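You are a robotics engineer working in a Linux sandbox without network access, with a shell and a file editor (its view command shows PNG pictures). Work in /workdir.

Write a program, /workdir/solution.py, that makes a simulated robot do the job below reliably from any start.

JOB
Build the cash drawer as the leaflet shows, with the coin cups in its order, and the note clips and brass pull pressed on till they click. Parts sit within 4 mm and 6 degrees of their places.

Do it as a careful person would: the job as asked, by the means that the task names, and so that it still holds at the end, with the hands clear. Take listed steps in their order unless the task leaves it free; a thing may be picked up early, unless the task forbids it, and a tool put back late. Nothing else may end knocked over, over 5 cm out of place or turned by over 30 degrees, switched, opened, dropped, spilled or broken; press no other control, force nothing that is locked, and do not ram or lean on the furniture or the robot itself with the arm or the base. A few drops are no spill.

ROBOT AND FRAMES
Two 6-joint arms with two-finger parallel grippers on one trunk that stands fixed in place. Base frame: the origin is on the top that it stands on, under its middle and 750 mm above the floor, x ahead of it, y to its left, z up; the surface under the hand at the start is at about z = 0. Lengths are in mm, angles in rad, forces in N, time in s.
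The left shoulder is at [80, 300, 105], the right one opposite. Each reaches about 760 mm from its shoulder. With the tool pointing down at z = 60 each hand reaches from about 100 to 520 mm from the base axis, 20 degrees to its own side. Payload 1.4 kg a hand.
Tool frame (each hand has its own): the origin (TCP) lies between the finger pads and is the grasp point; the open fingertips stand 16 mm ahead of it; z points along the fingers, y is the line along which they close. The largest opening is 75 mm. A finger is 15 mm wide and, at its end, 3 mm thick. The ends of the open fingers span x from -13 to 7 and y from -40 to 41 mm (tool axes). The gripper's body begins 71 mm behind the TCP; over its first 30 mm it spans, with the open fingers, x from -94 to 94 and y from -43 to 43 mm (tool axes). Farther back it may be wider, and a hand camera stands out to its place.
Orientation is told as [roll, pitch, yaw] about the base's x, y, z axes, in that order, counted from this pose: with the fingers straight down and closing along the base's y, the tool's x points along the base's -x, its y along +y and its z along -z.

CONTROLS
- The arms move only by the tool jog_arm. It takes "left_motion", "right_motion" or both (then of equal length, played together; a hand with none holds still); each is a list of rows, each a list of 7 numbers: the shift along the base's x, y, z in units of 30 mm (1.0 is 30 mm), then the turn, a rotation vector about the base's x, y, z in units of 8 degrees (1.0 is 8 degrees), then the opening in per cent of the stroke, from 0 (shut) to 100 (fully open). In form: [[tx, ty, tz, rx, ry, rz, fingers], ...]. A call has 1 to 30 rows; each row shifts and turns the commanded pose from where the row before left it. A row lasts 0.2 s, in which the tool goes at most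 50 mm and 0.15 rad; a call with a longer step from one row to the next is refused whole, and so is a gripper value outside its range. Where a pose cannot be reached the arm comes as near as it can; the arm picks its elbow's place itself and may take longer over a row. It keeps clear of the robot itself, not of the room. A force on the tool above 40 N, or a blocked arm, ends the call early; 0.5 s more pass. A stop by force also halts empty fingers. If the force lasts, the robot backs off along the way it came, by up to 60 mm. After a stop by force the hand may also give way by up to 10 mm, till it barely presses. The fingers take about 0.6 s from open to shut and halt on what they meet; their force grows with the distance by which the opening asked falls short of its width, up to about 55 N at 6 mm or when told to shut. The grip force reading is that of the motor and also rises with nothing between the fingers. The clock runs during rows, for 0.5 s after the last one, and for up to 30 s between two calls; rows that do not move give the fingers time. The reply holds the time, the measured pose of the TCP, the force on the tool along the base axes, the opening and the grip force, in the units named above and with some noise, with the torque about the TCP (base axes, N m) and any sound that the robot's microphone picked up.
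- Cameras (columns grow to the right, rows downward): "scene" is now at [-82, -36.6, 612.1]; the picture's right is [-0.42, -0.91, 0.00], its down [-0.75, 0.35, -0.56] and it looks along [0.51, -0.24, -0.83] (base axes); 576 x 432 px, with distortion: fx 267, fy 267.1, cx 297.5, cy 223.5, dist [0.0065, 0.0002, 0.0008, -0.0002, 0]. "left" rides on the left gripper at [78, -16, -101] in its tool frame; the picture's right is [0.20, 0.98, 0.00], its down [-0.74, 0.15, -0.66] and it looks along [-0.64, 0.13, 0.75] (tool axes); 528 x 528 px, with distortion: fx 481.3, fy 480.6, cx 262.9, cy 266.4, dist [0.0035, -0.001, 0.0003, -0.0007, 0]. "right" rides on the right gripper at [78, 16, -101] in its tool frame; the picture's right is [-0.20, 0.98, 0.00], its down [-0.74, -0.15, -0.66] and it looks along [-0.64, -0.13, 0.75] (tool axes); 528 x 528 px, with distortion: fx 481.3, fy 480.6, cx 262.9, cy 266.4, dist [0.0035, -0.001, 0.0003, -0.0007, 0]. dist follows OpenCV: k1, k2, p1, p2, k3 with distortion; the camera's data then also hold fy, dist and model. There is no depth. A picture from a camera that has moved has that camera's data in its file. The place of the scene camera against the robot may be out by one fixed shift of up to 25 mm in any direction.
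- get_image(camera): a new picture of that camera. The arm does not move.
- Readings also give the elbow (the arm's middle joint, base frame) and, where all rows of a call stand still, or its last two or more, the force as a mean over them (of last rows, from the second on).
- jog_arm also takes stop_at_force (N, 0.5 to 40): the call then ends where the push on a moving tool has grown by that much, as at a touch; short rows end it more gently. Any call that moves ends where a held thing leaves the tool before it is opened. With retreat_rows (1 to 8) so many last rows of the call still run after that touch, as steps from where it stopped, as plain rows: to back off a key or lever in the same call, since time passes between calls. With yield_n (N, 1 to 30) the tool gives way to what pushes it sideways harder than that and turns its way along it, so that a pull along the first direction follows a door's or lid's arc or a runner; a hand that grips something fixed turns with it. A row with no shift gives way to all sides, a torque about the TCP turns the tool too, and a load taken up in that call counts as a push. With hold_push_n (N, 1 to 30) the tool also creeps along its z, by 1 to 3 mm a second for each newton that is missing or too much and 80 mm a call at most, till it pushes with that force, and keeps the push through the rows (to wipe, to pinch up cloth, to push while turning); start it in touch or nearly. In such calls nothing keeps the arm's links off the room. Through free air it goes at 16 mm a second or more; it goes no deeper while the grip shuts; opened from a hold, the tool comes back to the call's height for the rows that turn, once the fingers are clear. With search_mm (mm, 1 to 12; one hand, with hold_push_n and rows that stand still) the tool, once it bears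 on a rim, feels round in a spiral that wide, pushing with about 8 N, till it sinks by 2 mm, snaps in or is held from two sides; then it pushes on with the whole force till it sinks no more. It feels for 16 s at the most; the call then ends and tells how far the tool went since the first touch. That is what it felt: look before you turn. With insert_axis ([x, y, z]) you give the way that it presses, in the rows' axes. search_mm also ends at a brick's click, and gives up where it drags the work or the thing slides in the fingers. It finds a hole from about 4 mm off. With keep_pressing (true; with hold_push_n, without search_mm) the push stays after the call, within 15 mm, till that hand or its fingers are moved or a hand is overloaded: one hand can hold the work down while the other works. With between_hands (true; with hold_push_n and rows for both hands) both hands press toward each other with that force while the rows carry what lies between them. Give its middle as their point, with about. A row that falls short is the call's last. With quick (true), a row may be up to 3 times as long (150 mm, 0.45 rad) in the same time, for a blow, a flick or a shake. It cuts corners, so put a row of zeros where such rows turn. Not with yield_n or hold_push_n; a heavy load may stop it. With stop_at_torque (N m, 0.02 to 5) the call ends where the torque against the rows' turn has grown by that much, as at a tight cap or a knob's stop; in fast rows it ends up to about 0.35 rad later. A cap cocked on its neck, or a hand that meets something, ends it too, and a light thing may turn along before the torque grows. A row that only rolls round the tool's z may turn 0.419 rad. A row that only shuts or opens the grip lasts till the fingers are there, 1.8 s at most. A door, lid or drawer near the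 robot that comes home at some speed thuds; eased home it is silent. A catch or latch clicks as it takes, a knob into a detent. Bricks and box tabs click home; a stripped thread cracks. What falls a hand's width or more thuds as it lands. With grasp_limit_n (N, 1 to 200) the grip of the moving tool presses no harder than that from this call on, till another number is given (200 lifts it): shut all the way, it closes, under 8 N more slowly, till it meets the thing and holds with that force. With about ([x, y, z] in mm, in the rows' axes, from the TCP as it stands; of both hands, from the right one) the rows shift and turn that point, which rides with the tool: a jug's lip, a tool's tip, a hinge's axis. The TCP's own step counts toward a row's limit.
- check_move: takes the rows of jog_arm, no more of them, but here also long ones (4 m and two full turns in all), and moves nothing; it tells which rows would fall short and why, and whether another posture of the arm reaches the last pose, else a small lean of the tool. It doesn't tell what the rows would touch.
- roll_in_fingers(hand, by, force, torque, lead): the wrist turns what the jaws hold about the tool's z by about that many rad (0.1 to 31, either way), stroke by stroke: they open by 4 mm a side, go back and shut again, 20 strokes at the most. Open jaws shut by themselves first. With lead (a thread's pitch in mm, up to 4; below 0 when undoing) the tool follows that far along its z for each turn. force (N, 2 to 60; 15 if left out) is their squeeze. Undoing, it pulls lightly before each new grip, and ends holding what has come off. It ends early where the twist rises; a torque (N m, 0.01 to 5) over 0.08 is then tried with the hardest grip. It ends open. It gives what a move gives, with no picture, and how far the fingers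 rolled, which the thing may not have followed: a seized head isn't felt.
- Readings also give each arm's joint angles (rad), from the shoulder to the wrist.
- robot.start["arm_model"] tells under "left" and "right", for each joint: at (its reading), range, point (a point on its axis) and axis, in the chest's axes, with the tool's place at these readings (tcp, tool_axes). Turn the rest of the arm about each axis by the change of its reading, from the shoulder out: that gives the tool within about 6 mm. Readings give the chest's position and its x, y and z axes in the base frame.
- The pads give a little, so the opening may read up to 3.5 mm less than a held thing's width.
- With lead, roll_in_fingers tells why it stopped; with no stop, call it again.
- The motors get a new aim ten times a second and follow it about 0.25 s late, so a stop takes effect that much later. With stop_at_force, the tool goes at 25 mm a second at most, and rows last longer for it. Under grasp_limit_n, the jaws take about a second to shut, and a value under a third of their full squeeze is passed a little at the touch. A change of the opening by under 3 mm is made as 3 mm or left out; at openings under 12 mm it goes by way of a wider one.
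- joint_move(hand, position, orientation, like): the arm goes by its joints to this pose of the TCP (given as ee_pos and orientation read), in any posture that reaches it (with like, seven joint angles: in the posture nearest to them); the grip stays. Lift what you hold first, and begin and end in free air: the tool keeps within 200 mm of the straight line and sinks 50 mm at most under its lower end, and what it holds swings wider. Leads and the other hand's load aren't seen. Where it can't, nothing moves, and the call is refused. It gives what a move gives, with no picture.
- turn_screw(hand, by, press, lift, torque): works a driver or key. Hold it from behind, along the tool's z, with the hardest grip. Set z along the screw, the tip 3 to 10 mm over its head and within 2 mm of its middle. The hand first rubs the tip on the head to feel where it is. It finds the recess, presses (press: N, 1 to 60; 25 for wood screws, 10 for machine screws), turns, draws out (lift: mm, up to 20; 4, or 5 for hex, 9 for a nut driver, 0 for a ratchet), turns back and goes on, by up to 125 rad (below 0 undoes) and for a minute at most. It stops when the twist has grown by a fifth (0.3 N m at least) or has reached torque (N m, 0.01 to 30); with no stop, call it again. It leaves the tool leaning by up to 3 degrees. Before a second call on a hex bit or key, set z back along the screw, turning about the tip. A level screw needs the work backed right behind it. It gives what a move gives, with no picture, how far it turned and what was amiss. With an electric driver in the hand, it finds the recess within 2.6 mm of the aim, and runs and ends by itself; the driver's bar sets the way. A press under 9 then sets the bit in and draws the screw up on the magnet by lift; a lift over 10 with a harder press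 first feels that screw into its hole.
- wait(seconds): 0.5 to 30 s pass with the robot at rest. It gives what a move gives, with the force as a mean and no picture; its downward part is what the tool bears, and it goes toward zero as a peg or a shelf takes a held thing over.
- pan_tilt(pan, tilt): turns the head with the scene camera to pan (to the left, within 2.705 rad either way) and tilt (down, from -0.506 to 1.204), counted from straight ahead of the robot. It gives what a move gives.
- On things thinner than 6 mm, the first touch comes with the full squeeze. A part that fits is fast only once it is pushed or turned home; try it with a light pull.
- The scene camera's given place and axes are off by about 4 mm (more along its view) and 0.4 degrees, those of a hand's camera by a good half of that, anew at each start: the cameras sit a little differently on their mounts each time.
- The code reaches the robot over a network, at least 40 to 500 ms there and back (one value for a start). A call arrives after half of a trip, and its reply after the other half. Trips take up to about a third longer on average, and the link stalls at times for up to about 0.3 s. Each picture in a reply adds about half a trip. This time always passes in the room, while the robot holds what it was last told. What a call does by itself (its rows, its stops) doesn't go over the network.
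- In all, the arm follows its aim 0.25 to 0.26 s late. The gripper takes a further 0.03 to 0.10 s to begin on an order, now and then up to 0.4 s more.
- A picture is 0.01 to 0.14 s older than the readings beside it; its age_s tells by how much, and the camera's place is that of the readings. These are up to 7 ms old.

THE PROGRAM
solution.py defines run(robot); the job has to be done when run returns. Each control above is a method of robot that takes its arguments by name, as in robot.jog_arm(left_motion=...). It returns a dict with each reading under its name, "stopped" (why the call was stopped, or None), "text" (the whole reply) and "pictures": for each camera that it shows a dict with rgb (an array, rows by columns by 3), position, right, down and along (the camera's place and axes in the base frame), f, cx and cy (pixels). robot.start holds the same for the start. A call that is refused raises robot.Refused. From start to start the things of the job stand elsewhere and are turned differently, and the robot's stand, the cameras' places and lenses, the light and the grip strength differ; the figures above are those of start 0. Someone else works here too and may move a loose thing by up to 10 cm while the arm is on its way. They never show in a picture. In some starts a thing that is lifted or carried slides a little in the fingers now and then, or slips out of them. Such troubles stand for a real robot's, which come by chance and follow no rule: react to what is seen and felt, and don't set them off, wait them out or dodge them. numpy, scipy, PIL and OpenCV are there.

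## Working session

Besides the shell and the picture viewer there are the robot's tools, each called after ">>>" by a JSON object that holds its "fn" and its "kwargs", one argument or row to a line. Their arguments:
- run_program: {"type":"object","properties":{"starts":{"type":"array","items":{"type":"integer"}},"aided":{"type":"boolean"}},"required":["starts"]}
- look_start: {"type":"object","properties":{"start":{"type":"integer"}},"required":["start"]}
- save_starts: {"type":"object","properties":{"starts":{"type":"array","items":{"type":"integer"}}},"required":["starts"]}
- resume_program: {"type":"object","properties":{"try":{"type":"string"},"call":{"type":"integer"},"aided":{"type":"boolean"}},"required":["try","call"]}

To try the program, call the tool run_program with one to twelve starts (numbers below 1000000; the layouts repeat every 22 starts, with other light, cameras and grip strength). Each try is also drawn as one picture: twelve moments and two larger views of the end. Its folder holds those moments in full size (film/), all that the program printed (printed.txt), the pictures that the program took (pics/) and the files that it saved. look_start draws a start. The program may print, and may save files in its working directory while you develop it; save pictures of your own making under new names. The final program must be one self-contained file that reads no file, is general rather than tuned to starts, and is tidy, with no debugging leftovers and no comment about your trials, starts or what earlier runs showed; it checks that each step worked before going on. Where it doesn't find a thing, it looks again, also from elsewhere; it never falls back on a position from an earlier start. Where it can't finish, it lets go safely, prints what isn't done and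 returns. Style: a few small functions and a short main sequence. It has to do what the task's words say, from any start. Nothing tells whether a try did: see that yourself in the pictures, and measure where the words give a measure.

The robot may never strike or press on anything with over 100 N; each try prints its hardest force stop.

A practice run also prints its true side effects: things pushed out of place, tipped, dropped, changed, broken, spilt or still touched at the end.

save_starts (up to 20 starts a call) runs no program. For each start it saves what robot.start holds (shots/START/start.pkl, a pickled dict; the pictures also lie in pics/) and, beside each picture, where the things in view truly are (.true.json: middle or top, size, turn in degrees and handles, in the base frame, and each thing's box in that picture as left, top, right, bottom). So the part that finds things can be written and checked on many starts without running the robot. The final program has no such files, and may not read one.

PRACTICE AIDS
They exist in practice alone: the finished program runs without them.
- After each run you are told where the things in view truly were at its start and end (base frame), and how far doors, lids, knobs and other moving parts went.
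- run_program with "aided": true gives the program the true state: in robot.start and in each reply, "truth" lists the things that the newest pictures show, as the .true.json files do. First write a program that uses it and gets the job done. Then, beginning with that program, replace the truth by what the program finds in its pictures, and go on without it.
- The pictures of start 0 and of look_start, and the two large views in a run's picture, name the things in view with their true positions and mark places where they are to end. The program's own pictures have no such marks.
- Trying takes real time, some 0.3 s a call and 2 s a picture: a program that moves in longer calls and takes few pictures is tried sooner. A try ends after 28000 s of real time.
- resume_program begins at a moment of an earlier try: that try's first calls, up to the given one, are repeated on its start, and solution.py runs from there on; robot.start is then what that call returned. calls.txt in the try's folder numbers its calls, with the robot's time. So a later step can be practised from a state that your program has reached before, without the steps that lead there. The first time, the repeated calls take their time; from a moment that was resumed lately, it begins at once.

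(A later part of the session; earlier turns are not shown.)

```bash
cd /workdir && cat src/c_arm.py src/d_vision.py
```

```text
# ---------------------------------------------------------------- the filter

class Filter:
    """Kalman filter over small corrections to all poses and calibrations."""

    SIZE = 186

    def __init__(self):
        self.x, self.cov, self.used = np.zeros(self.SIZE), np.zeros((self.SIZE, self.SIZE)), 0

    def add(self, sigma):
        slots = slice(self.used, self.used + len(sigma))
        self.used = slots.stop
        self.reset(slots, np.diag(np.square(sigma)))
        return slots

    def reset(self, slots, cov):
        self.x[slots] = self.cov[slots] = self.cov[:, slots] = 0
        self.cov[slots, slots] = cov

    def observe(self, slope, error, sigma):
        """Takes in that a quantity, which depends on the state by `slope`, is `error` more than was thought."""
        link = self.cov @ slope
        gain = link / (slope @ link + sigma ** 2)
        self.x, self.cov = self.x + gain * error, self.cov - np.outer(gain, link)

    def fade(self, slots, keep, sigma):
        """Lets a passing error forget its past."""
        self.x[slots] *= keep
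        self.cov[slots] *= keep
        self.cov[:, slots] *= keep
        self.cov[slots, slots] += np.eye(slots.stop - slots.start) * sigma ** 2 * (1 - keep ** 2)


def spread(sigma, about=np.eye(4)):
    """Covariance of a pose from doubts (mm, degrees) along the axes of a frame that rides on it."""
    A = adjoint(about) * np.r_[sigma[:3], np.radians(sigma[3:])]
    return A @ A.T


class Node:
    """An estimated pose, in the world or on a parent."""

    def __init__(self, kalman):
        self.kalman, self.slots = kalman, kalman.add(np.zeros(6))
        self.base, self.parent = np.eye(4), None

    def put(self, local, cov, parent=None):
        self.base, self.parent = local, parent
        self.kalman.reset(self.slots, cov)
        return self

    def doubt(self, cov):
        self.kalman.cov[self.slots, self.slots] += cov

    @property
    def local(self):
        return self.base @ from_twist(self.kalman.x[self.slots])

    @property
    def pose(self):
        return self.parent.pose @ self.local if self.parent else self.local

    def jacobian(self):
        J = adjoint(inv(self.local)) @ self.parent.jacobian() if self.parent else np.zeros((6, Filter.SIZE))
        J[:, self.slots] += np.eye(6)
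        return J


# ---------------------------------------------------------------- the arms

JOINTS = [0, 1, 3, 4, 5, 6]
STIFFNESS = np.array([80, 80, 80, 10, 10, 10]) * 1000.0
PLAY = 0.0025
ORIGIN = SimpleNamespace(pose=np.eye(4))


def picture_pose(picture):
    u, _, v = np.linalg.svd(np.array([picture[key] for key in ('right', 'down', 'along')], float).T)
    T = pose(*picture['position'])
    T[:3, :3] = u @ v
    return T


class Arm:
    """Kinematics, calibration and motion of one arm. `q` is read, `command` is what was asked."""

    def __init__(self, robot, side, kalman):
        self.robot, self.side, self.kalman = robot, side, kalman
        model, chest = robot.start['arm_model'][side], np.array(robot.start['chest position'])
        self.home, self.limits, axes, points = (np.array(model[key])[JOINTS] for key in ('at', 'range', 'axis', 'point'))
        self.limits[2, 0] = 0.45  # a straighter elbow loses control of the reach
        self.axes, self.points = axes / norm(axes)[:, None], points + chest
        self.screws = np.zeros((6, 4, 4))
        for screw, axis, point in zip(self.screws, self.axes, self.points):
            screw[:3] = np.c_[skew(axis), np.cross(point, axis)]
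        self.tool = pose(*(model['tcp'] + chest))
        self.tool[:3, :3] = Rotation.from_matrix(np.transpose(model['tool_axes'])).as_matrix()
        self.usual = np.array([0, 0.3, 1.5, 1.25, 1.57, 0])
        self.shift, self.offset, self.scale, self.play = (kalman.add(np.zeros(n)) for n in (3, 6, 6, 6))
        self.forget()
        self.lags, self.sense = np.array([[0] * 6, [4, 14, 11, 11, 11, 10], [-5, -20, -16, -11, -11, -11]]) / 1000, np.zeros(6, int)
        self.q, self.load, self.other, self.clicks = self.home, None, None, 0
        self.read(robot.start)
        self.command, self.grip = self.q, self.width / 0.75
        self.mount = inv(self.forward(self.q, raw=True)) @ picture_pose(robot.start['pictures'][side])
        self.camera = Node(kalman).put(self.mount, spread([1.5, 1.5, 2, 0.25, 0.25, 0.25]), self)

    def forget(self):
        """Starts the calibration afresh: the joints may be out by degrees, yet the tool by millimetres only."""
        link = np.eye(21)
        link[:3, 3:9] = -self.rates(self.usual, raw=True)[1][:3]
        link *= [7, 7, 6, 0.02, 0.02, 0.03, 0.06, 0.05, 0.05, 0.004, 0.012, 0.008, 0.008, 0.004, 0.004] + [PLAY] * 6
        self.kalman.reset(slice(self.shift.start, self.play.stop), link @ link.T)

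    def chain(self, q, raw=False):
        """Tool poses, joint axes and points on them; with the calibration unless raw."""
        x = self.kalman.x * (not raw)
        turn = q + x[self.offset] + x[self.play] + x[self.scale] * (q - self.usual) - self.home
        T, axes, points = pose(*x[self.shift]), [], []
        for j, screw in enumerate(self.screws):
            angle = turn[..., j, None, None]
            T = T @ (np.eye(4) + np.sin(angle) * screw + (1 - np.cos(angle)) * (screw @ screw))
            axes.append(T[..., :3, :3] @ self.axes[j])
            points.append(T[..., :3, :3] @ self.points[j] + T[..., :3, 3])
        return T @ self.tool, np.stack(axes, -2), np.stack(points, -2)

    def forward(self, q, raw=False):
        return self.chain(q, raw)[0]

    def rates(self, q, raw=False):
        """Tool poses, and the tool's speed and spin for each joint."""
        T, axes, points = self.chain(q, raw)
        return T, np.concatenate([np.cross(axes, T[..., None, :3, 3] - points), axes], -1).swapaxes(-1, -2)

    @property
    def pose(self):
        return self.forward(self.q)

    def jacobian(self):
        T, rates = self.rates(self.q)
        J = np.zeros((6, Filter.SIZE))
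        J[:3, self.shift] = np.eye(3)
        J[:, self.offset] = J[:, self.play] = rates
        J[:, self.scale] = rates * (self.q - self.usual)
        return np.kron(np.eye(2), T[:3, :3].T) @ J

    def first_guess(self, T):
        q = np.broadcast_to(self.usual, T.shape[:-2] + (6,)).copy()
        wrist = T[..., :3, 3] - 165 * T[..., :3, 2] - self.points[0]
        q[..., 0] = np.arctan2(wrist[..., 1], wrist[..., 0]) * self.axes[0, 2]
        R = inv(self.forward(q)) @ T
        twist = np.arctan2(R[..., 1, 0] - R[..., 0, 1], R[..., 0, 0] + R[..., 1, 1])
        q[..., 5] = twist * (self.axes[5] @ self.tool[:3, 2])
        return q

    def solve(self, T, q=None, margin=0.025, lever=200, raw=False):
        """Joint angles nearest to tool poses, and the miss in mm; a radian counts as `lever` mm."""
        q = self.first_guess(T) if q is None else np.broadcast_to(q, T.shape[:-2] + (6,))
        low, high = self.limits[:, 0] + margin, self.limits[:, 1] - margin
        for _ in range(16):
            now, J = self.rates(q, raw)
            turn = np.cross(now[..., :3, :3], T[..., :3, :3], axis=-2).sum(-1) / 2
            error = np.concatenate([T[..., :3, 3] - now[..., :3, 3], turn * lever], -1)[..., None]
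            J[..., 3:, :] *= lever
            free = np.ones(q.shape, bool)
            for _ in range(2):
                A = (J * free[..., None, :]).swapaxes(-1, -2)
                step = np.linalg.solve(A @ A.swapaxes(-1, -2) + np.eye(6) * lever ** 2 / 400, A @ error)[..., 0]
                free &= ~((q >= high) & (step > 0) | (q <= low) & (step < 0))
            q = np.clip(q + step / np.maximum(1, np.abs(step).max(-1, keepdims=True) / 0.45), low, high)
            if np.abs(step).max() < 1e-4:
                break
        miss = self.forward(q, raw) - T
        return q, np.sqrt((miss[..., :3, 3] ** 2).sum(-1) + (miss[..., :3, :3] ** 2).sum((-1, -2)) * lever ** 2 / 2)

    def read(self, reply):
        told = pose(*reply[self.side + '_ee_pos'], *np.degrees(reply[self.side + '_orientation'])) @ TOOL_DOWN
        q = self.solve(told, np.array(reply[self.side + '_joint angles'])[JOINTS], margin=-0.2, raw=True)[0]
        self.kalman.fade(self.play, np.exp(-np.abs(q - self.q).sum() / 1.2), PLAY)
        self.q, self.width = q, reply[self.side + '_grip_width']
        self.force = np.array(reply[self.side + '_wrist_force'])

    def send(self, commands, **options):
        """Plays joint commands as rows, and counts the clicks heard."""
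        for first in range(0, len(commands), 30):
            batch = np.clip(commands[first:first + 30], *self.limits.T)
            T = self.forward(np.vstack([self.command, batch]), raw=True)
            turns = Rotation.from_matrix(T[1:, :3, :3] @ T[:-1, :3, :3].swapaxes(1, 2)).as_rotvec(degrees=True)
            rows = np.c_[np.diff(T[:, :3, 3], axis=0) / 30, turns / 8, np.full(len(batch), self.grip)]
            reply = self.robot.jog_arm(**{self.side + '_motion': rows.tolist()}, **options)
            self.read(reply)
            self.other.read(reply)
            self.command, self.clicks = batch[-1], self.clicks + any(word in reply['text'] for word in ('click', 'snap'))
            if reply['stopped']:
                self.command = self.q
                raise Trouble(f'the {self.side} arm was stopped: {reply["stopped"]}')

    def follow(self, way, speed=40, force=np.zeros(3), still=1, free=False):
        """Moves through joint angles, at most `speed` mm a row, leading each joint by its lag.

        A move that is `free` of all touch has to arrive, and teaches the lags.
        """
        way = np.vstack([self.q, way])
        way = way[np.r_[True, norm(np.diff(way, axis=0))[:-1] > 0.002, True]]
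        way = np.delete(way, -2, 0) if len(way) > 2 and norm(way[-1] - way[-2]) < 0.002 else way
        T = self.forward(way)
        steps = np.diff(way, axis=0)
        rows = np.maximum(norm(np.diff(T[:, :3, 3], axis=0)) / speed, norm(steps) / min(0.1, speed / 300))
        clock = np.r_[0, np.cumsum(rows + 1e-9)]
        count = int(clock[-1]) + 2
        share = np.arange(1, count + 1) / count
        ease = min(1.0, 2.5 / count) / (2 * np.pi)
        times = (share - ease * np.sin(2 * np.pi * share)) * clock[-1]
        path = np.array([np.interp(times, clock, angles) for angles in way.T]).T
        commands, force = [], force + [0, 0, self.load.kind.weight if self.load else 0]
        for q, step in zip(path, steps[np.clip(np.searchsorted(clock, times) - 1, 0, len(steps) - 1)]):
            self.sense = np.sign(step).astype(int) * (np.ptp(way, axis=0) > 0.002)
            commands.append(q + self.lag(self.sense) + self.rates(q)[1][:3].T @ force / STIFFNESS)
        self.send(self.evened(commands + commands[-1:] * still))
        if free:
            miss = way[-1] - self.q
            if np.abs(miss).max() > 0.08:
                raise Trouble(f'the {self.side} arm was held back')
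            self.lags[self.sense, range(6)] += 0.2 * np.clip(miss, -0.012, 0.012) * (steps[-3:].sum(0) * self.sense > 0.005)

    def push(self, force=0):
        """Bears down with a force from where the tool is; with none, it eases off."""
        self.follow([self.q], force=np.array([0, 0, -force]), still=2)

    def lag(self, sense):
        """How far each joint trails its command when it turns this way."""
        return self.lags[sense, range(6)]

    def evened(self, commands):
        """Splits steps that are too long for a row."""
        out = [self.command]
        for q in commands:
            shift = norm(np.diff(self.forward(np.array([out[-1], q]), raw=True)[:, :3, 3], axis=0))[0]
            turn = norm(self.rates(q, raw=True)[1][3:] @ (q - out[-1]))
            out += list(np.linspace(out[-1], q, int(max(shift / 45, turn / 0.135)) + 2)[1:])
        return np.array(out[1:])

    def line(self, T, speed=20, **options):
        """Moves the tool straight to a pose, or as near as the joints allow."""
        start = self.pose
        shift, turn = T[:3, 3] - start[:3, 3], to_twist(inv(start) @ T)[3:]
        share = np.linspace(0, 1, int(max(norm(shift) / 12, norm(turn) / 0.1)) + 2)[1:, None]
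        poses = start @ from_twist(share * np.r_[0, 0, 0, turn])
        poses[:, :3, 3] += share * shift
        self.follow(self.solve(poses, self.q, margin=0.012, lever=100)[0], speed, **options)

    def settle(self, T, within=1.5, tries=3):
        """Nudges the joints till the tool reads as at the pose."""
        goal = self.solve(T, self.q, margin=0.012, lever=100)[0]
        for _ in range(tries):
            error = np.clip(goal - self.q, -0.04, 0.04)
            if norm(self.rates(self.q)[1] @ error * [1, 1, 0.6, 100, 100, 100]) < within:
                return
            sense = np.sign(error).astype(int) * (np.abs(error) > 0.002)
            lead = np.where(sense == self.sense, np.clip(self.command - self.q, -0.04, 0.04), self.lag(sense))
            command = np.where(sense, self.q + 0.8 * error + lead, self.command)
            self.sense = np.where(sense, sense, self.sense)
            self.send(self.evened([(self.command + command) / 2, command]))

    def open(self, width):
        """Sets the opening in mm and waits for the fingers."""
        self.grip = float(np.clip(width / 0.75, 0, 100))
        self.send([self.command] * 3)

    def links(self, q):
        """Shoulder, elbow, the forearm's end and the wrist."""
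        return self.chain(q)[2][..., 1:5, :]

    def solids(self):
        """The arm as it stands, as (node, shape) pairs."""
        joints = self.links(self.q)
        rods = [rod(a - (b - a) * 30 / norm(b - a), b + (b - a) * 30 / norm(b - a), 45) for a, b in zip(joints, joints[1:])]
        foot = rod(self.points[0] * [1, 1, 0], self.points[0] + [0, 0, 80], 55)
        return [(ORIGIN, Shape(rods + [foot])), (self, HAND), (self, finger_shape(round(self.width), 1.5))]


# ---------------------------------------------------------------- pictures

DIRECTIONS = 12
LOG_COLOUR = np.array([[0.33, 0.33, 0.33], [1, 0, -1], [0.7, -1.4, 0.7]], np.float32)


class Outline(SimpleNamespace):
    """Pieces of visible edges: points and runs in the camera's frame, pixels, normals, weights."""


class View:
    """An undistorted picture. `scene` lists what is in it, as (node, shape) pairs."""

    def __init__(self, picture, camera, scene):
        self.camera, self.scene, self.maps = camera, scene, {}
        self.focal = np.array([picture['f'], picture.get('fy', picture['f'])])
        self.centre = np.array([picture['cx'], picture['cy']])
        self.size = np.array(picture['rgb'].shape[1::-1])
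        K = np.c_[np.r_[np.diag(self.focal), [[0, 0]]], np.r_[self.centre, 1]]
        grid = cv2.initUndistortRectifyMap(K, np.array(picture.get('dist', np.zeros(5))), None, K, self.size, cv2.CV_32FC1)
        self.rgb = cv2.remap(picture['rgb'], *grid, cv2.INTER_CUBIC, borderMode=cv2.BORDER_REPLICATE)
        self.colour = np.log(self.rgb.astype(np.float32) + 20) @ LOG_COLOUR.T
        self.open = np.ones(self.size[::-1], np.uint8)

    def pixels(self, points):
        return points[..., :2] / np.maximum(points[..., 2:], 5) * self.focal + self.centre

    def project(self, points):
        return self.pixels(apply(inv(self.camera.pose), points))

    def rays(self, pixels):
        return np.c_[(pixels - self.centre) / self.focal, np.ones(len(pixels))]

    def on_level(self, pixels, z):
        """Where the rays of pixels meet a height."""
        T = self.camera.pose
        rays = self.rays(pixels) @ T[:3, :3].T
        return T[:3, 3] + rays * (z - T[2, 3]) / np.minimum(rays[:, 2:], -1e-3)

    def lookup(self, image, pixels):
        """Values of an image at pixels, zero outside it."""
        u, v = np.moveaxis(np.rint(pixels).astype(int), -1, 0)
        inside = (u >= 0) & (v >= 0) & (u < self.size[0]) & (v < self.size[1])
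        return image[v * inside, u * inside] * inside

    def paint(self, image, shape, T, value):
        for corners in shape.solids:
            points = apply(inv(self.camera.pose) @ T, corners)
            ahead, behind = points[points[:, 2] > 20][:, None], points[points[:, 2] <= 20]
            cuts = ahead + (behind - ahead) * (ahead[..., 2:] - 20) / (ahead[..., 2:] - behind[:, 2:])
            if len(ahead):
                pixels = self.pixels(np.r_[ahead[:, 0], cuts.reshape(-1, 3)])
                cv2.fillConvexPoly(image, cv2.convexHull(np.rint(pixels).astype(np.int32)), value)
        return image

    def cast(self, placed, pixels):
        """Depth, normal and index of the nearest of (shape, pose) pairs under each pixel."""
        rays = self.rays(pixels)
        depth, normal, index = np.full(len(rays), 1e5), np.zeros((len(rays), 3)), np.full(len(rays), -1)
        for k, (shape, T) in enumerate(placed):
            for corners, planes in zip(shape.solids, shape.planes):
                points = apply(T, corners)
                if points[:, 2].max() < 5:
                    continue
                drawn = self.pixels(points)
                near = np.nonzero(((pixels >= drawn.min(0)) & (pixels <= drawn.max(0))).all(1) | (points[:, 2].min() < 5))[0]
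                if not len(near):
                    continue
                normals = planes[:, :3] @ T[:3, :3].T
                slope = rays[near] @ normals.T + 1e-12
                meet = (normals @ T[:3, 3] - planes[:, 3]) / slope
                entries = np.where(slope < 0, meet, -1e9)
                entry = entries.max(1)
                hit = (entry > 0) & (entry < np.where(slope < 0, 1e9, meet).min(1)) & (entry < depth[near])
                depth[near[hit]], normal[near[hit]], index[near[hit]] = entry[hit], normals[entries.argmax(1)[hit]], k
        return depth, normal, index

    def outline(self, bodies, piece=10, beyond=0):
        """The edges of bodies that should show; `beyond` widens the picture and sees through the robot."""
        to_camera = inv(self.camera.pose)
        scene = [(body, body.shape) for body in bodies]
        scene += [(node, shape) for node, shape in self.scene if node not in bodies and (not beyond or isinstance(node, Body))]
        placed = [(shape, to_camera @ node.pose) for node, shape in scene]
        columns = []
        for k, (shape, T) in enumerate(placed[:len(bodies)]):
            points, runs, edge = shape.edge_pieces(piece * np.median(norm(apply(T, shape.corners))) / self.focal[0])
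            columns.append((points, apply(T, points), runs @ T[:3, :3].T, edge, np.full(len(edge), k), edge >= shape.solid_edges))
        local, points, runs, edge, body, drawn = (np.concatenate(column) for column in zip(*columns))
        pixels = self.pixels(points)
        along = self.pixels(points + runs) - pixels
        keep = (points[:, 2] > 20) & (norm(along) > 0.8)
        keep &= ((pixels > 2 - beyond) & (pixels < self.size - 3 + beyond)).all(1) if beyond else self.lookup(self.open, pixels) > 0
        keep = np.nonzero(keep)[0]
        across = along[keep, ::-1] * [1, -1] / norm(along[keep])[:, None]
        probes = (pixels[keep] + np.array([0, -0.7, 0.7, -3, 3])[:, None, None] * across).reshape(-1, 2)
        depth, normal, index = self.cast(placed, probes)
        hits, normal = (self.rays(probes) * depth[:, None]).reshape(5, -1, 3), normal.reshape(5, -1, 3)
        index = index.reshape(5, -1)

        def differ(a, b):
            bent = ((normal[a] * normal[b]).sum(1) < 0.85) | (np.abs(((hits[a] - hits[b]) * normal[a]).sum(1)) > 1.2)
            return (index[a] != index[b]) | (index[a] >= 0) & bent
        shows = (hits[0, :, 2] > points[keep, 2] - 0.5) & (differ(1, 2) | drawn[keep]) & (index[1:3] == body[keep]).any(0)
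        shows = np.nonzero(shows)[0]
        shows = shows[np.unique(np.c_[pixels[keep] / 2, np.abs(across[:, 0]) * 3][shows].round(), axis=0, return_index=True)[1]]
        weight = np.minimum(1, norm(along[keep]) * 2 / piece) * np.where(differ(1, 3) | differ(2, 4), 0.3, 1)
        keep = keep[shows]
        return Outline(local=local[keep], points=points[keep], runs=runs[keep], pixels=pixels[keep], along=along[keep],
                       across=across[shows], weight=weight[shows], edge=edge[keep], body=body[keep])

    def edges_near(self, outline, reach):
        """Offsets and strengths of the four clearest picture edges across each piece."""
        steps = np.arange(-reach - 1.5, reach + 1.51, 0.5)
        grid = (outline.pixels[:, None, None] + steps[:, None, None] * outline.across[:, None, None]
                + np.linspace(-0.8, 0.8, 5)[:, None] * outline.along[:, None, None]).astype(np.float32)
        flat = grid.reshape(len(grid), -1, 2)
        colour = cv2.remap(self.colour, flat, None, cv2.INTER_LINEAR).reshape(*grid.shape[:3], 3).mean(2)
        usable = cv2.remap(self.open, flat, None, cv2.INTER_NEAREST).reshape(grid.shape[:3]).min(2)
        change = norm(colour[:, 4:] - colour[:, :-4]) * usable[:, 2:-2]
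        a, b, c = change[:, :-2], change[:, 1:-1], change[:, 2:]
        strength = np.where((b > a) & (b >= c) & (a > 0) & (c > 0), b, 0)
        offset = steps[3:-3] + 0.25 * (a - c) / np.minimum(a - 2 * b + c, -1e-9) * (strength > 0)
        best = np.argsort(-strength, axis=1)[:, :4]
        return np.take_along_axis(offset, best, 1), np.take_along_axis(strength, best, 1)

    def edge_maps(self, blur):
        """Edge strength by direction, spread over `blur` pixels and near zero on average."""
        if None not in self.maps:
            smooth = cv2.GaussianBlur(self.colour, (0, 0), 0.8)
            dx, dy = cv2.Sobel(smooth, -1, 1, 0, ksize=1), cv2.Sobel(smooth, -1, 0, 1, ksize=1)
            y, x = np.mgrid[-5:6, -5:6]
            maps = []
            for angle in np.arange(DIRECTIONS) * np.pi / DIRECTIONS:
                c, s = float(np.cos(angle)), float(np.sin(angle))
                kernel = np.exp(-((x * c + y * s) / 0.6) ** 2 / 2 - ((y * c - x * s) / 3) ** 2 / 2)
                maps.append(cv2.transform(cv2.filter2D(dx * c + dy * s, -1, kernel / kernel.sum()) ** 2, np.ones((1, 3))))
            maps = np.array(maps)
            self.maps[None] = maps / (maps + 0.005) * (maps / (maps.max(0) + 1e-9)) ** 3 * self.open
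        if blur not in self.maps:
            usable, window, maps = self.open.astype(np.float32), (20 + 6 * blur,) * 2, []
            for strength in self.maps[None]:
                strength = cv2.GaussianBlur(cv2.dilate(strength, np.ones((blur // 2 * 2 + 1,) * 2)), (0, 0), blur * 0.6)
                maps.append((strength - 0.7 * cv2.blur(strength * usable, window) / (cv2.blur(usable, window) + 1e-3)) * usable)
            self.maps[blur] = np.pad(maps, ((0, 0), (1, 1), (1, 1)))
        return self.maps[blur]

    def edge_score(self, outline, moves, blur):
        """How well an outline lies on picture edges after each of some moves in the camera's frame."""
        maps, count, scores = self.edge_maps(blur), len(outline.points), []
        ends = np.r_[outline.points, outline.points + outline.runs]
        ends = np.c_[ends, np.ones(2 * count)].T.astype(np.float32)
        lens = np.c_[np.r_[np.diag(self.focal), [[0, 0]]], np.r_[self.centre, 1], np.zeros(3)]
        for first in range(0, len(moves), 400):
            u, v, depth = ((lens @ moves[first:first + 400]).astype(np.float32) @ ends).swapaxes(0, 1)
            u, v = u / np.maximum(depth, 5), v / np.maximum(depth, 5)
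            angle = np.arctan2(u[:, count:] - u[:, :count], v[:, :count] - v[:, count:])
            rows = np.clip(v[:, :count] + 1.5, 0, self.size[1] + 1).astype(int)
            columns = np.clip(u[:, :count] + 1.5, 0, self.size[0] + 1).astype(int)
            scores.append(maps[np.rint(angle * (DIRECTIONS / np.pi)).astype(int) % DIRECTIONS, rows, columns] @ outline.weight)
        return np.concatenate(scores)

    def relative(self, body):
        """A body's pose in the camera's frame, and how its twist there depends on the filter's state."""
        T = inv(self.camera.pose) @ body.pose
        return T, adjoint(T) @ body.jacobian() - self.camera.jacobian()

    def slopes(self, outline):
        """Pixels across each piece for each part of a twist in the camera's frame."""
        scaled = outline.across * self.focal / outline.points[:, 2:]
        slope = np.c_[scaled, -(scaled * outline.points[:, :2]).sum(1) / outline.points[:, 2]]
        return np.c_[slope, np.cross(outline.points, slope)]


def anneal(score, size, blurs, first=3000, keep=40, children=25):
    """Maximises score(samples of a unit normal, blur), from coarse to fine."""
    random = np.random.default_rng(0)
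    samples, step = np.r_[np.zeros((1, size)), random.normal(size=(first, size))], 0.35
    for blur in blurs:
        best = samples[np.argsort(-score(samples, blur))[:keep]]
        jumps = random.normal(size=(keep, children, size)) * random.uniform(0.2, 1.3, (keep, children, 1)) * step
        samples, step = np.r_[best, (best[:, None] + jumps).reshape(-1, size)], step * 0.72
    return samples[score(samples, blurs[-1]).argmax()]


def coarse_state(view, bodies):
    """The filter state that best lays the bodies, taken as one, on the picture's edges."""
    kalman = view.camera.kalman
    outline = view.outline(bodies, piece=14, beyond=40)
    if len(outline.points) < 6:
        return kalman.x
    T, J = view.relative(bodies[np.bincount(outline.body, outline.weight).argmax()])
    cov, slopes = J @ kalman.cov @ J.T, view.slopes(outline)
    doubt = np.sqrt(np.percentile(((slopes @ cov) * slopes).sum(1), 75))
    if doubt < 2:
        return kalman.x
    pivot = pose(*outline.points.mean(0))
    J = adjoint(inv(pivot)) @ J
    root = np.linalg.cholesky(J @ kalman.cov @ J.T + np.eye(6) * 1e-10)

    def score(samples, blur):
        moves = pivot @ from_twist(samples @ root.T) @ inv(pivot)
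        return view.edge_score(outline, moves, blur) - 0.25 * (samples ** 2).sum(1)
    best = anneal(score, 6, [blur for blur in (10, 10, 6, 6, 4, 4, 2, 2, 1, 1) if blur < doubt], int(min(4000, doubt * 200)))
    return kalman.x + kalman.cov @ J.T @ np.linalg.solve(root.T, best)


def fit(view, bodies, least=0.4, roughness=0.2):
    """Corrects the filter by the edges of bodies. Returns each body's share of edges found and edges due.

    The correction is kept only if the share of all is at least `least`.
    """
    kalman = view.camera.kalman
    prior, support = kalman.x, {body: (0, 0) for body in bodies}
    kalman.x = coarse_state(view, bodies)
    for reach, gate in (6, 2.5), (4, 1.4), (3, 0.8):
        outline = view.outline(bodies)
        if outline.weight.sum() < 3:
            kalman.x = prior
            return support
        offsets, strengths = view.edges_near(outline, reach)
        strengths = strengths ** 2 / (strengths ** 2 + 0.06 ** 2) * np.sqrt(strengths / (strengths.max(1, keepdims=True) + 1e-9))
        shown, member = np.unique(outline.body, return_inverse=True)
        J = np.vstack([view.relative(bodies[k])[1] for k in shown])
        H = (np.eye(len(shown))[member][:, :, None] * view.slopes(outline)[:, None]).reshape(len(member), -1)
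        _, edge, count = np.unique(outline.edge * 100 + member, return_inverse=True, return_counts=True)
        variance = gate ** 2 + np.minimum(count[edge], 8) * (roughness * view.focal[0] / outline.points[:, 2]) ** 2
        cov, start, step = J @ kalman.cov @ J.T, J @ (kalman.x - prior), np.zeros(len(J))
        for width in np.linspace(1.5, 1, 6) * gate:
            odds = strengths * np.exp(-0.5 * ((offsets - (H @ step)[:, None]) / width) ** 2)
            found = odds.sum(1) / (odds.sum(1) + 0.15)
            weighted = H.T * found * outline.weight / variance
            gain = np.linalg.inv(np.eye(len(J)) + weighted @ H @ cov)
            pull = gain @ weighted @ ((odds * offsets).sum(1) / (odds.sum(1) + 1e-9) + H @ start)
            step = cov @ pull - start
        kalman.x = prior + kalman.cov @ J.T @ pull
    for k, body in enumerate(bodies):
        weight = outline.weight * (outline.body == k)
        support[body] = (weight @ found / max(weight.sum(), 1e-9), weight.sum())
    if np.average(found, weights=outline.weight) < least:
        kalman.x = prior
    else:
        link = kalman.cov @ J.T
        shrink = link @ gain @ weighted @ H @ link.T
        kalman.cov = kalman.cov - (shrink + shrink.T) / 2
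    return support
```

```bash
cd /workdir && cat src/e_world.py src/g_steps.py
```

```text
# ---------------------------------------------------------------- the workplace

class Body(Node):
    """A thing on the table. `known`: it has a place; `sure`: that place can guide a camera."""

    def __init__(self, kalman, name, kind, goal=None):
        super().__init__(kalman)
        self.name, self.kind, self.shape, self.goal = name, kind, kind.shape, goal
        self.known = self.sure = self.fitted = False

    def lay(self, T, sigma, parent=None):
        """Puts the body at a pose in the world, with doubts along the world's axes."""
        upright = inv(T) @ pose(*apply(T, [self.shape.middle])[0])
        self.known, self.sure = True, False
        return self.put(inv(parent.pose) @ T if parent else T, spread(sigma, upright), parent)


class World:
    """The robot, the things and what is known of them."""

    def __init__(self, robot):
        self.robot, self.kalman, self.random = robot, Filter(), np.random.default_rng(0)
        self.arms = left, right = [Arm(robot, side, self.kalman) for side in ('left', 'right')]
        left.other, right.other = right, left
        mast = Node(self.kalman).put(np.eye(4), spread([12, 12, 12, 0, 0, 0]))
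        self.head = Node(self.kalman).put(np.eye(4), spread([3, 3, 5, 0.3, 0.3, 0.3]), mast)
        self.bodies = []
        self.jig, self.case = self.add('jig', JIG), self.add('case', CASE)
        self.rack, self.holder = self.add('rack', RACK), self.add('clip holder', HOLDER)
        self.back = self.add('back board', BACK, pose(93, 0, 34))
        self.rail = self.add('cross rail', RAIL, pose(-42.5, 0, 25))
        self.dividers = [self.add('divider', DIVIDER, pose(-6.5, y, 31)) for y in (46, -46)]
        self.front = self.add('oak front', FRONT, pose(-112.7, 0, 41))
        self.cups = [self.add(f'{name} cup', CUP) for name in ('white', 'yellow', 'red', 'green', 'blue', 'black')]
        self.clips = [self.add('note clip', CLIP, pose(93, y, 60)) for y in (0, 92, -92)]
        self.pull = self.add('brass pull', PULL, pose(-112.7, 0, 71))

    def add(self, name, kind, goal=None):
        self.bodies.append(Body(self.kalman, name, kind, goal))
        return self.bodies[-1]

    def things(self, *but):
        """All that stands in the room besides the arms, as (node, shape) pairs."""
        around = [(self.jig, SURROUNDINGS)] * self.jig.known
        return [(body, body.shape) for body in self.bodies if body.known and body not in but] + around + [(ORIGIN, MAST)]

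    # ---- seeing

    def snap(self, arm=None):
        """A picture from a hand or from the head, with the robot masked out."""
        name = arm.side if arm else 'scene'
        picture = self.robot.get_image(camera=name)['pictures'][name]
        if arm:
            robot = [(arm, finger_shape(round(arm.width), 1.5))] + arm.other.solids()
        else:
            self.head.base = picture_pose(picture)
            robot = self.arms[0].solids() + self.arms[1].solids() + [(ORIGIN, MAST)]
        bodies = [(body, body.shape) for body in self.bodies if body.known]
        view = View(picture, arm.camera if arm else self.head, bodies + robot)
        for node, shape in robot:
            view.paint(view.open, shape, node.pose, 0)
        view.open = cv2.erode(view.open, np.ones((7, 7)), borderValue=0)
        for holder in self.arms:
            if holder.load:
                load = view.paint(np.zeros_like(view.open), holder.load.shape, holder.load.pose, 1)
                view.open[4:-4, 4:-4] |= cv2.dilate(load, np.ones((15, 15)))[4:-4, 4:-4]
        return view

    def orient(self, view, *but):
        """Corrects the camera by the things whose places are sure; true if the picture bore that out."""
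        marks = [body for body in self.bodies if body.sure and body not in but and not isinstance(body.parent, Arm)]
        shares, weights = np.transpose(list(fit(view, marks).values()))
        return weights.sum() > 20 and np.average(shares, weights=weights) >= 0.4

    # ---- keeping clear

    def room(self, arm, q, opening=None, but=()):
        """The least gap between the room and the arm with its load, for each set of joint angles."""
        groups = [finger_shape(round(arm.width if opening is None else opening)).skin(7), HAND.skin(16)]
        if arm.load and arm.load not in but:
            groups.append(apply(arm.load.local, arm.load.shape.skin(9)))
        points = apply(arm.forward(q), np.vstack(groups))
        shoulder, elbow, *_ = joints = arm.links(q).swapaxes(0, 1)
        upper = (elbow - shoulder)[:, None]
        along = np.clip(((points - shoulder[:, None]) * upper).sum(-1) / (upper ** 2).sum(-1), -0.4, 1)
        gaps = np.minimum(points[..., 2], norm(points - shoulder[:, None] - along[..., None] * upper) - 52).min(1)
        bones = np.concatenate([np.linspace(a, b, 6, axis=1) for a, b in zip(joints[1:], joints[2:])], axis=1)
        for node, shape in self.things(arm.load, *but) + ([] if arm.other in but else arm.other.solids()):
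            T = inv(node.pose)
            near = norm(points.mean(1) - apply(node.pose, [shape.middle])) < shape.radius + 330
            gaps[near] = np.minimum(gaps[near], shape.gap(apply(T, points[near])).min(1))
            gaps = np.minimum(gaps, shape.gap(apply(T, bones), 75.0).min(1) - 45)
        return gaps

    def is_clear(self, arm, way):
        """Whether a way keeps its distance from everything, as far as its ends allow."""
        counts = np.ceil(norm(np.diff(way, axis=0)) / 0.06).astype(int)
        path = np.vstack([way[:1]] + [np.linspace(a, b, n + 1)[1:] for a, b, n in zip(way, way[1:], counts)])
        gone = np.r_[0, np.cumsum(norm(np.diff(path, axis=0)))]
        ends = self.room(arm, path[[0, -1]])
        due = np.minimum(ends - 2, ends * 0.6 - 1)[:, None] + np.maximum(0, np.array([gone, gone[-1] - gone]) - 0.5) * 25
        due = np.minimum(18, due.min(0))
        return all((self.room(arm, path[k::3]) >= due[k::3]).all() for k in range(min(3, len(path))))

    def ways(self, arm, goal):
        """Ways to joint angles that pass over all loose things, from the straightest to ever wider ones."""
        ends = np.array([arm.q, goal])
        tools = arm.forward(ends)
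        lowest = apply(tools, np.r_[[[0, 0, 16]], apply(arm.load.local, arm.load.shape.corners) if arm.load else np.zeros((0, 3))])
        least = tools[:, 2, 3] + np.maximum(0, 66 - lowest[..., 2].min(1)) * (norm(tools[0, :2, 3] - tools[1, :2, 3]) > 25)
        raised = np.tile(tools, (6, 1, 1, 1))
        raised[..., 2, 3] = np.maximum(least, least.max() + np.array([[-1000], [0], [25], [55], [90], [130]]))
        raised = arm.solve(raised, ends, lever=30)[0]
        for up, over in raised:
            yield np.array([arm.q, up, over, goal])
        for k in range(150):
            up, over = raised[self.random.integers(len(raised))]
            via = (up + over) / 2 + self.random.normal(size=6) * [0.5, 0.7, 0.7, 0.7, 0.3, 0.8] * (0.3 + k / 100)
            yield np.array([arm.q, up, np.clip(via, *(arm.limits + [0.05, -0.05]).T), over, goal])

    def travel(self, arm, goal, alone=True):
        """Moves an arm to joint angles without touching anything, after the other arm has made way."""
        if alone and not arm.other.load:
            self.park(arm.other)
        for way in self.ways(arm, goal):
            if self.is_clear(arm, way):
                return arm.follow(way[1:], 36 if arm.load else 44, free=True)
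        raise Trouble(f'no free way for the {arm.side} arm')

    def is_parked(self, arm):
        return norm(arm.q[:3] - PARKED[:3]) < 0.2

    def park(self, *arms):
        for arm in arms or self.arms:
            if not self.is_parked(arm):
                self.travel(arm, np.r_[PARKED, arm.q[5]], alone=False)

    def viewpoints(self, arm, point, distance, but, room):
        """Joint angles from which a hand's camera sees a point, and what it costs to go there."""
        sight = np.array([78 - 0.48 * distance, 0, 0.88 * distance - 101])
        tools = np.array([pose(*point, yaw=yaw) @ pose(roll=roll, pitch=pitch) @ TOOL_DOWN @ pose(*-sight)
                          for yaw in range(0, 360, 20) for pitch in (-30, -15, 0, 15) for roll in (-20, 0, 20)])
        q, miss = arm.solve(tools)
        q, tools = q[miss < 6], tools[miss < 6]
        if not len(q):
            return q, np.zeros(0)
        lines = np.linspace(apply(tools, [arm.mount[:3, 3]])[:, 0], point, 20, axis=1)[:, :-1]
        seen = np.min([shape.gap(apply(inv(node.pose), lines)).min(1) for node, shape in self.things(*but)], 0)
        good = (self.room(arm, q, 75, but=[arm.other]) > room) & (tools[:, 2, 3] > 70)
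        return q[good], (norm((q - arm.q) * [1, 1, 1, 1, 1, 0.5]) + np.maximum(0, 15 - seen) / 6)[good]

    def look(self, arms, point, distance=210, but=(), avoid=(), room=18):
        """Takes a picture of a point with the hand that comes to it best, away from viewpoints to avoid."""
        options = []
        for arm in arms:
            for factor in 1, 1.25, 1.6:
                q, cost = self.viewpoints(arm, point, distance * factor, but, room)
                eyes = apply(arm.forward(q), [arm.mount[:3, 3]])[:, 0]
                cost += sum(np.maximum(0, 6 - norm(eyes - eye) / 25) for eye in avoid) + 4 * (factor - 1)
                options += [(c, arm, angles) for c, angles in zip(cost + self.is_parked(arm), q)]
        if not options:
            raise Trouble('no hand can see the place')
        _, arm, q = min(options, key=lambda option: option[0])
        self.travel(arm, q)
        if arm.grip < 100:
            arm.open(75)
        return self.snap(arm)


PARKED = np.array([-1.75, 0.0, 1.55, 1.1, 1.57])


# ---------------------------------------------------------------- planning

def calibrate(world, arm):
    """Learns an arm's errors from pictures of the fixed things, taken from several sides."""
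    marks = [(world.case, [x, y, 30]) for x in (70, -70) for y in (130, -130)]
    marks += [(world.rack, [0, 60, 30]), (world.rack, [-30, -60, 30]), (world.holder, [-30, -50, 30])]
    points = [apply(body.pose, [point])[0] for body, point in marks if body.known]
    points = sorted(points, key=lambda point: norm(point - arm.points[0] - [220, 0, 0]))[:3]
    eyes, good, bad = [], 0, 0
    for point in points * 5:
        view = world.look([arm], point, 260, [body for body, _ in marks], eyes, 18 if good > 1 else 28)
        eyes.append(arm.camera.pose[:3, 3])
        good, bad = (good + 1, 0) if world.orient(view) else (good, bad + 1)
        if good == 5:
            return
        if bad == 2:
            arm.forget()
            good = bad = 0
    raise Trouble(f'the {arm.side} arm could not be calibrated')


def grasp_costs(world, part, T, lift=25, margin=0.03):
    """What each grasp by each arm costs with the part at a pose; infinite if out of reach or blocked."""
    options = part.kind.grasps
    tools, widths = T @ np.array([grasp.pose for grasp in options]), np.array([grasp.width for grasp in options])
    costs = np.full((2, len(options)), np.inf)
    for row, arm in zip(costs, world.arms):
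        q, miss = arm.solve(tools, margin=margin)
        lifted, lifted_miss = arm.solve(pose(z=lift) @ tools, q, margin=margin)
        miss = np.maximum(miss, lifted_miss)
        for width in set(widths[miss < 8]):
            k = np.nonzero((miss < 8) & (widths == width))[0]
            gaps = world.room(arm, q[k], min(75, width + PLAY_ROOM), but=[part, arm.other])
            stretch = np.maximum(0, 1.15 - lifted[k, 2]) / 0.22
            row[k] = np.where(gaps > 0.5, miss[k] + np.maximum(0, 6 - gaps) / 2 + stretch ** 2, np.inf)
    return costs + [grasp.cost / 2 for grasp in options]


def cheapest(world, part, costs):
    side, k = np.unravel_index(costs.argmin(), costs.shape)
    return world.arms[side], part.kind.grasps[k]


def free_places(world, part):
    """Poses on the bare table, from the roomiest on."""
    places = np.array([pose(x, y, yaw=yaw) @ rest for x in range(130, 400, 30) for y in range(-480, 481, 40)
                       for yaw in range(0, 360, 30) for rest in part.kind.rests])
    points = apply(places, part.shape.skin(18))
    gaps = np.min([shape.gap(apply(inv(node.pose), points), 50.0).min(1) for node, shape in world.things(part)], 0)
    order = np.argsort(np.abs(places[:, 1, 3]) / 8 - gaps + world.random.uniform(0, 25, len(gaps)))
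    return places[order[gaps[order] > 14]]


def route(world, part):
    """The legs that take a part to its place, as (arm, grasp, pose to leave it at or None)."""
    start = grasp_costs(world, part, part.pose)
    end = grasp_costs(world, part, world.case.pose @ part.goal, part.kind.entry + 12, 0.04)
    best, legs = (start + end).min(), [(*cheapest(world, part, start + end), None)]
    least = start.min() + end.min() + 4
    for count, place in enumerate(free_places(world, part)[:150] if least < best and part.kind.rests else []):
        between = grasp_costs(world, part, place)
        cost = (start + between).min() + (between + end).min() + 4
        if cost < best:
            best, legs = cost, [(*cheapest(world, part, start + between), place), (*cheapest(world, part, between + end), None)]
        if best < least + count / 10:
            break
    if best == np.inf:
        raise Trouble('no grasp takes it to its place')
    return legs


# ---------------------------------------------------------------- handling

PLAY_ROOM = 14
PECKS = sorted(itertools.product(range(-2, 3), repeat=2), key=lambda step: np.hypot(*step))[:21]


def sees(world, view, part):
    """Corrects the camera, then the part's pose; true if the part is where it was thought to be."""
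    world.orient(view, part)
    for _ in range(2):
        share, weight = fit(view, [part], 0.5)[part]
        if share >= 0.5 and weight > 8:
            return True
        part.doubt(spread([3, 3, 2, 1, 1, 2], pose(*part.shape.middle)))
    return False


def hold(arm, part, grasp):
    """Makes the part ride in the hand, square between the pads."""
    error = to_twist(inv(arm.pose) @ part.pose @ grasp.pose) * [1, 0, 1, 0, 1, 0]
    local = from_twist(error) @ inv(grasp.pose)
    part.put(local, spread([1.5, 0.3, 1.5, 0.7, 1.5, 0.5], inv(local)), arm)
    arm.load, part.sure = part, False


def pick(world, arm, part, grasp):
    world.travel(arm, arm.solve(part.pose @ grasp.pose @ pose(z=-55), lever=60)[0])
    for _ in range(3):
        before = part.pose @ grasp.pose
        if not sees(world, world.snap(arm), part):
            raise Trouble('it is not where it was')
        if norm(to_twist(inv(before) @ part.pose @ grasp.pose) * [1, 1, 1, 60, 60, 60]) < 6:
            break
        arm.line(part.pose @ grasp.pose @ pose(z=-50))
    arm.open(grasp.width + PLAY_ROOM)
    for back, within in (28, 2.5), (0, 1.5):
        arm.line(part.pose @ grasp.pose @ pose(z=-back), 10, free=True)
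        arm.settle(part.pose @ grasp.pose @ pose(z=-back), within)
    if norm((inv(part.pose @ grasp.pose) @ arm.pose)[:3, 3]) > 5:
        raise Trouble('the hand does not get to it')
    arm.open(0)
    if not max(1, grasp.width - 4) < arm.width < grasp.width + 2:
        raise Trouble(f'the fingers shut to {arm.width} mm')
    hold(arm, part, grasp)
    arm.line(pose(z=28) @ arm.pose, 10, free=True)


def release(arm):
    """Opens the hand and backs it away."""
    arm.push()
    arm.open(arm.width + PLAY_ROOM)
    arm.load = None
    arm.line(arm.pose @ pose(z=-60), 12, free=True)
    arm.open(75)


def look_at_load(world, arm):
    """Measures how the held part lies in the fingers."""
    part = arm.load
    part.doubt(spread([1.5, 0, 1.5, 0.3, 1.5, 0.3], inv(part.local)))
    if not sees(world, world.snap(arm), part):
        raise Trouble('it does not show in the hand')


def set_down(world, arm, place):
    part = arm.load
    world.travel(arm, arm.solve(pose(z=25) @ place @ inv(part.local), lever=60)[0])
    look_at_load(world, arm)
    arm.line(pose(z=-7) @ place @ inv(part.local), 5)
    error = to_twist(part.pose @ inv(place) @ pose(*place[:2, 3]))
    part.lay(pose(*error[:2], yaw=np.degrees(error[5])) @ pose(*-place[:2, 3]) @ place, [3, 3, 0.3, 0.3, 0.3, 3])
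    release(arm)


def aim(world, part, x, y, z):
    """The tool pose that holds the part so far off its place."""
    return world.case.pose @ pose(x, y, z) @ part.goal @ inv(part.local)


def astray(world, part):
    """How far the part's corners are off their places, along the case's axes."""
    return apply(inv(world.case.pose) @ part.pose, part.shape.corners) - apply(part.goal, part.shape.corners)


def blocked_height(world, arm):
    """How high the held part has come to rest. Where that is a known stop, the touch corrects what was seen."""
    part = arm.load
    arm.push()
    look_at_load(world, arm)
    T = inv(world.case.pose) @ part.pose
    height = T[2, 3] - part.goal[2, 3]
    stop = min(part.kind.stops, key=lambda stop: abs(stop - height))
    if abs(stop - height) < 4:
        world.kalman.observe((part.jacobian() - adjoint(inv(T)) @ world.case.jacobian())[2], stop - height, 0.5)
    return astray(world, part)[:, 2].max()


def peck(world, arm):
    """Lowers the held part to its seat; where it is blocked, lifts it a little and tries the spots around."""
    part = arm.load
    spot = centre = np.zeros(2)
    lowest, tries = part.kind.entry + 4, 0
    while tries < len(PECKS):
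        drift = np.clip(astray(world, part)[:, :2].mean(0) - spot, -1.5, 1.5)
        arm.line(aim(world, part, *spot - 0.6 * drift, lowest - 11 - min(tries, 5)), 3)
        height = astray(world, part)[:, 2].max()
        if height < lowest - 2.5:
            centre, lowest, tries = spot, height, 0
            continue
        lowest = blocked_height(world, arm)
        if lowest < 5:
            return
        spot, tries = centre + 1.1 * np.array(PECKS[tries]), tries + 1
        arm.line(aim(world, part, *spot, lowest + 5), 4)
        arm.settle(aim(world, part, *spot, lowest + 5), tries=2)
    raise Trouble('it does not go in')


def press(arm):
    """Presses down ever harder, till something clicks."""
    for force in range(8, 40, 4):
        if not arm.clicks:
            arm.push(force)
    arm.push()


def fit_in(world, arm):
    """Works the held part into its place in the case."""
    part = arm.load
    world.travel(arm, arm.solve(aim(world, part, 0, 0, part.kind.entry + 28), lever=60)[0])
    for height in 20, 8:
        arm.line(aim(world, part, 0, 0, part.kind.entry + height), 4, free=True)
        look_at_load(world, arm)
    arm.settle(aim(world, part, 0, 0, part.kind.entry + 7), 1.0)
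    arm.clicks = 0
    peck(world, arm)
    if part.kind.clicks:
        press(arm)
    world.case.doubt(spread([0.6, 0.6, 0, 0, 0, 0.2]))
    part.put(part.goal, spread([1, 1, 2, 0.5, 0.5, 0.5]), world.case)
    release(arm)
    part.fitted = part.sure = sees(world, world.snap(arm), part) and norm(astray(world, part)).max() < 4
    if part.fitted:
        part.put(part.goal, spread([1, 1.5, 0.2, 0.2, 0.2, 1.5] if part.kind is CUP else [0.4, 0.6, 0.2, 0.1, 0.1, 0.1]), world.case)


def carry_home(world, part):
    for arm, grasp, place in route(world, part):
        pick(world, arm, part, grasp)
        if place is None:
            fit_in(world, arm)
        else:
            set_down(world, arm, place)
```

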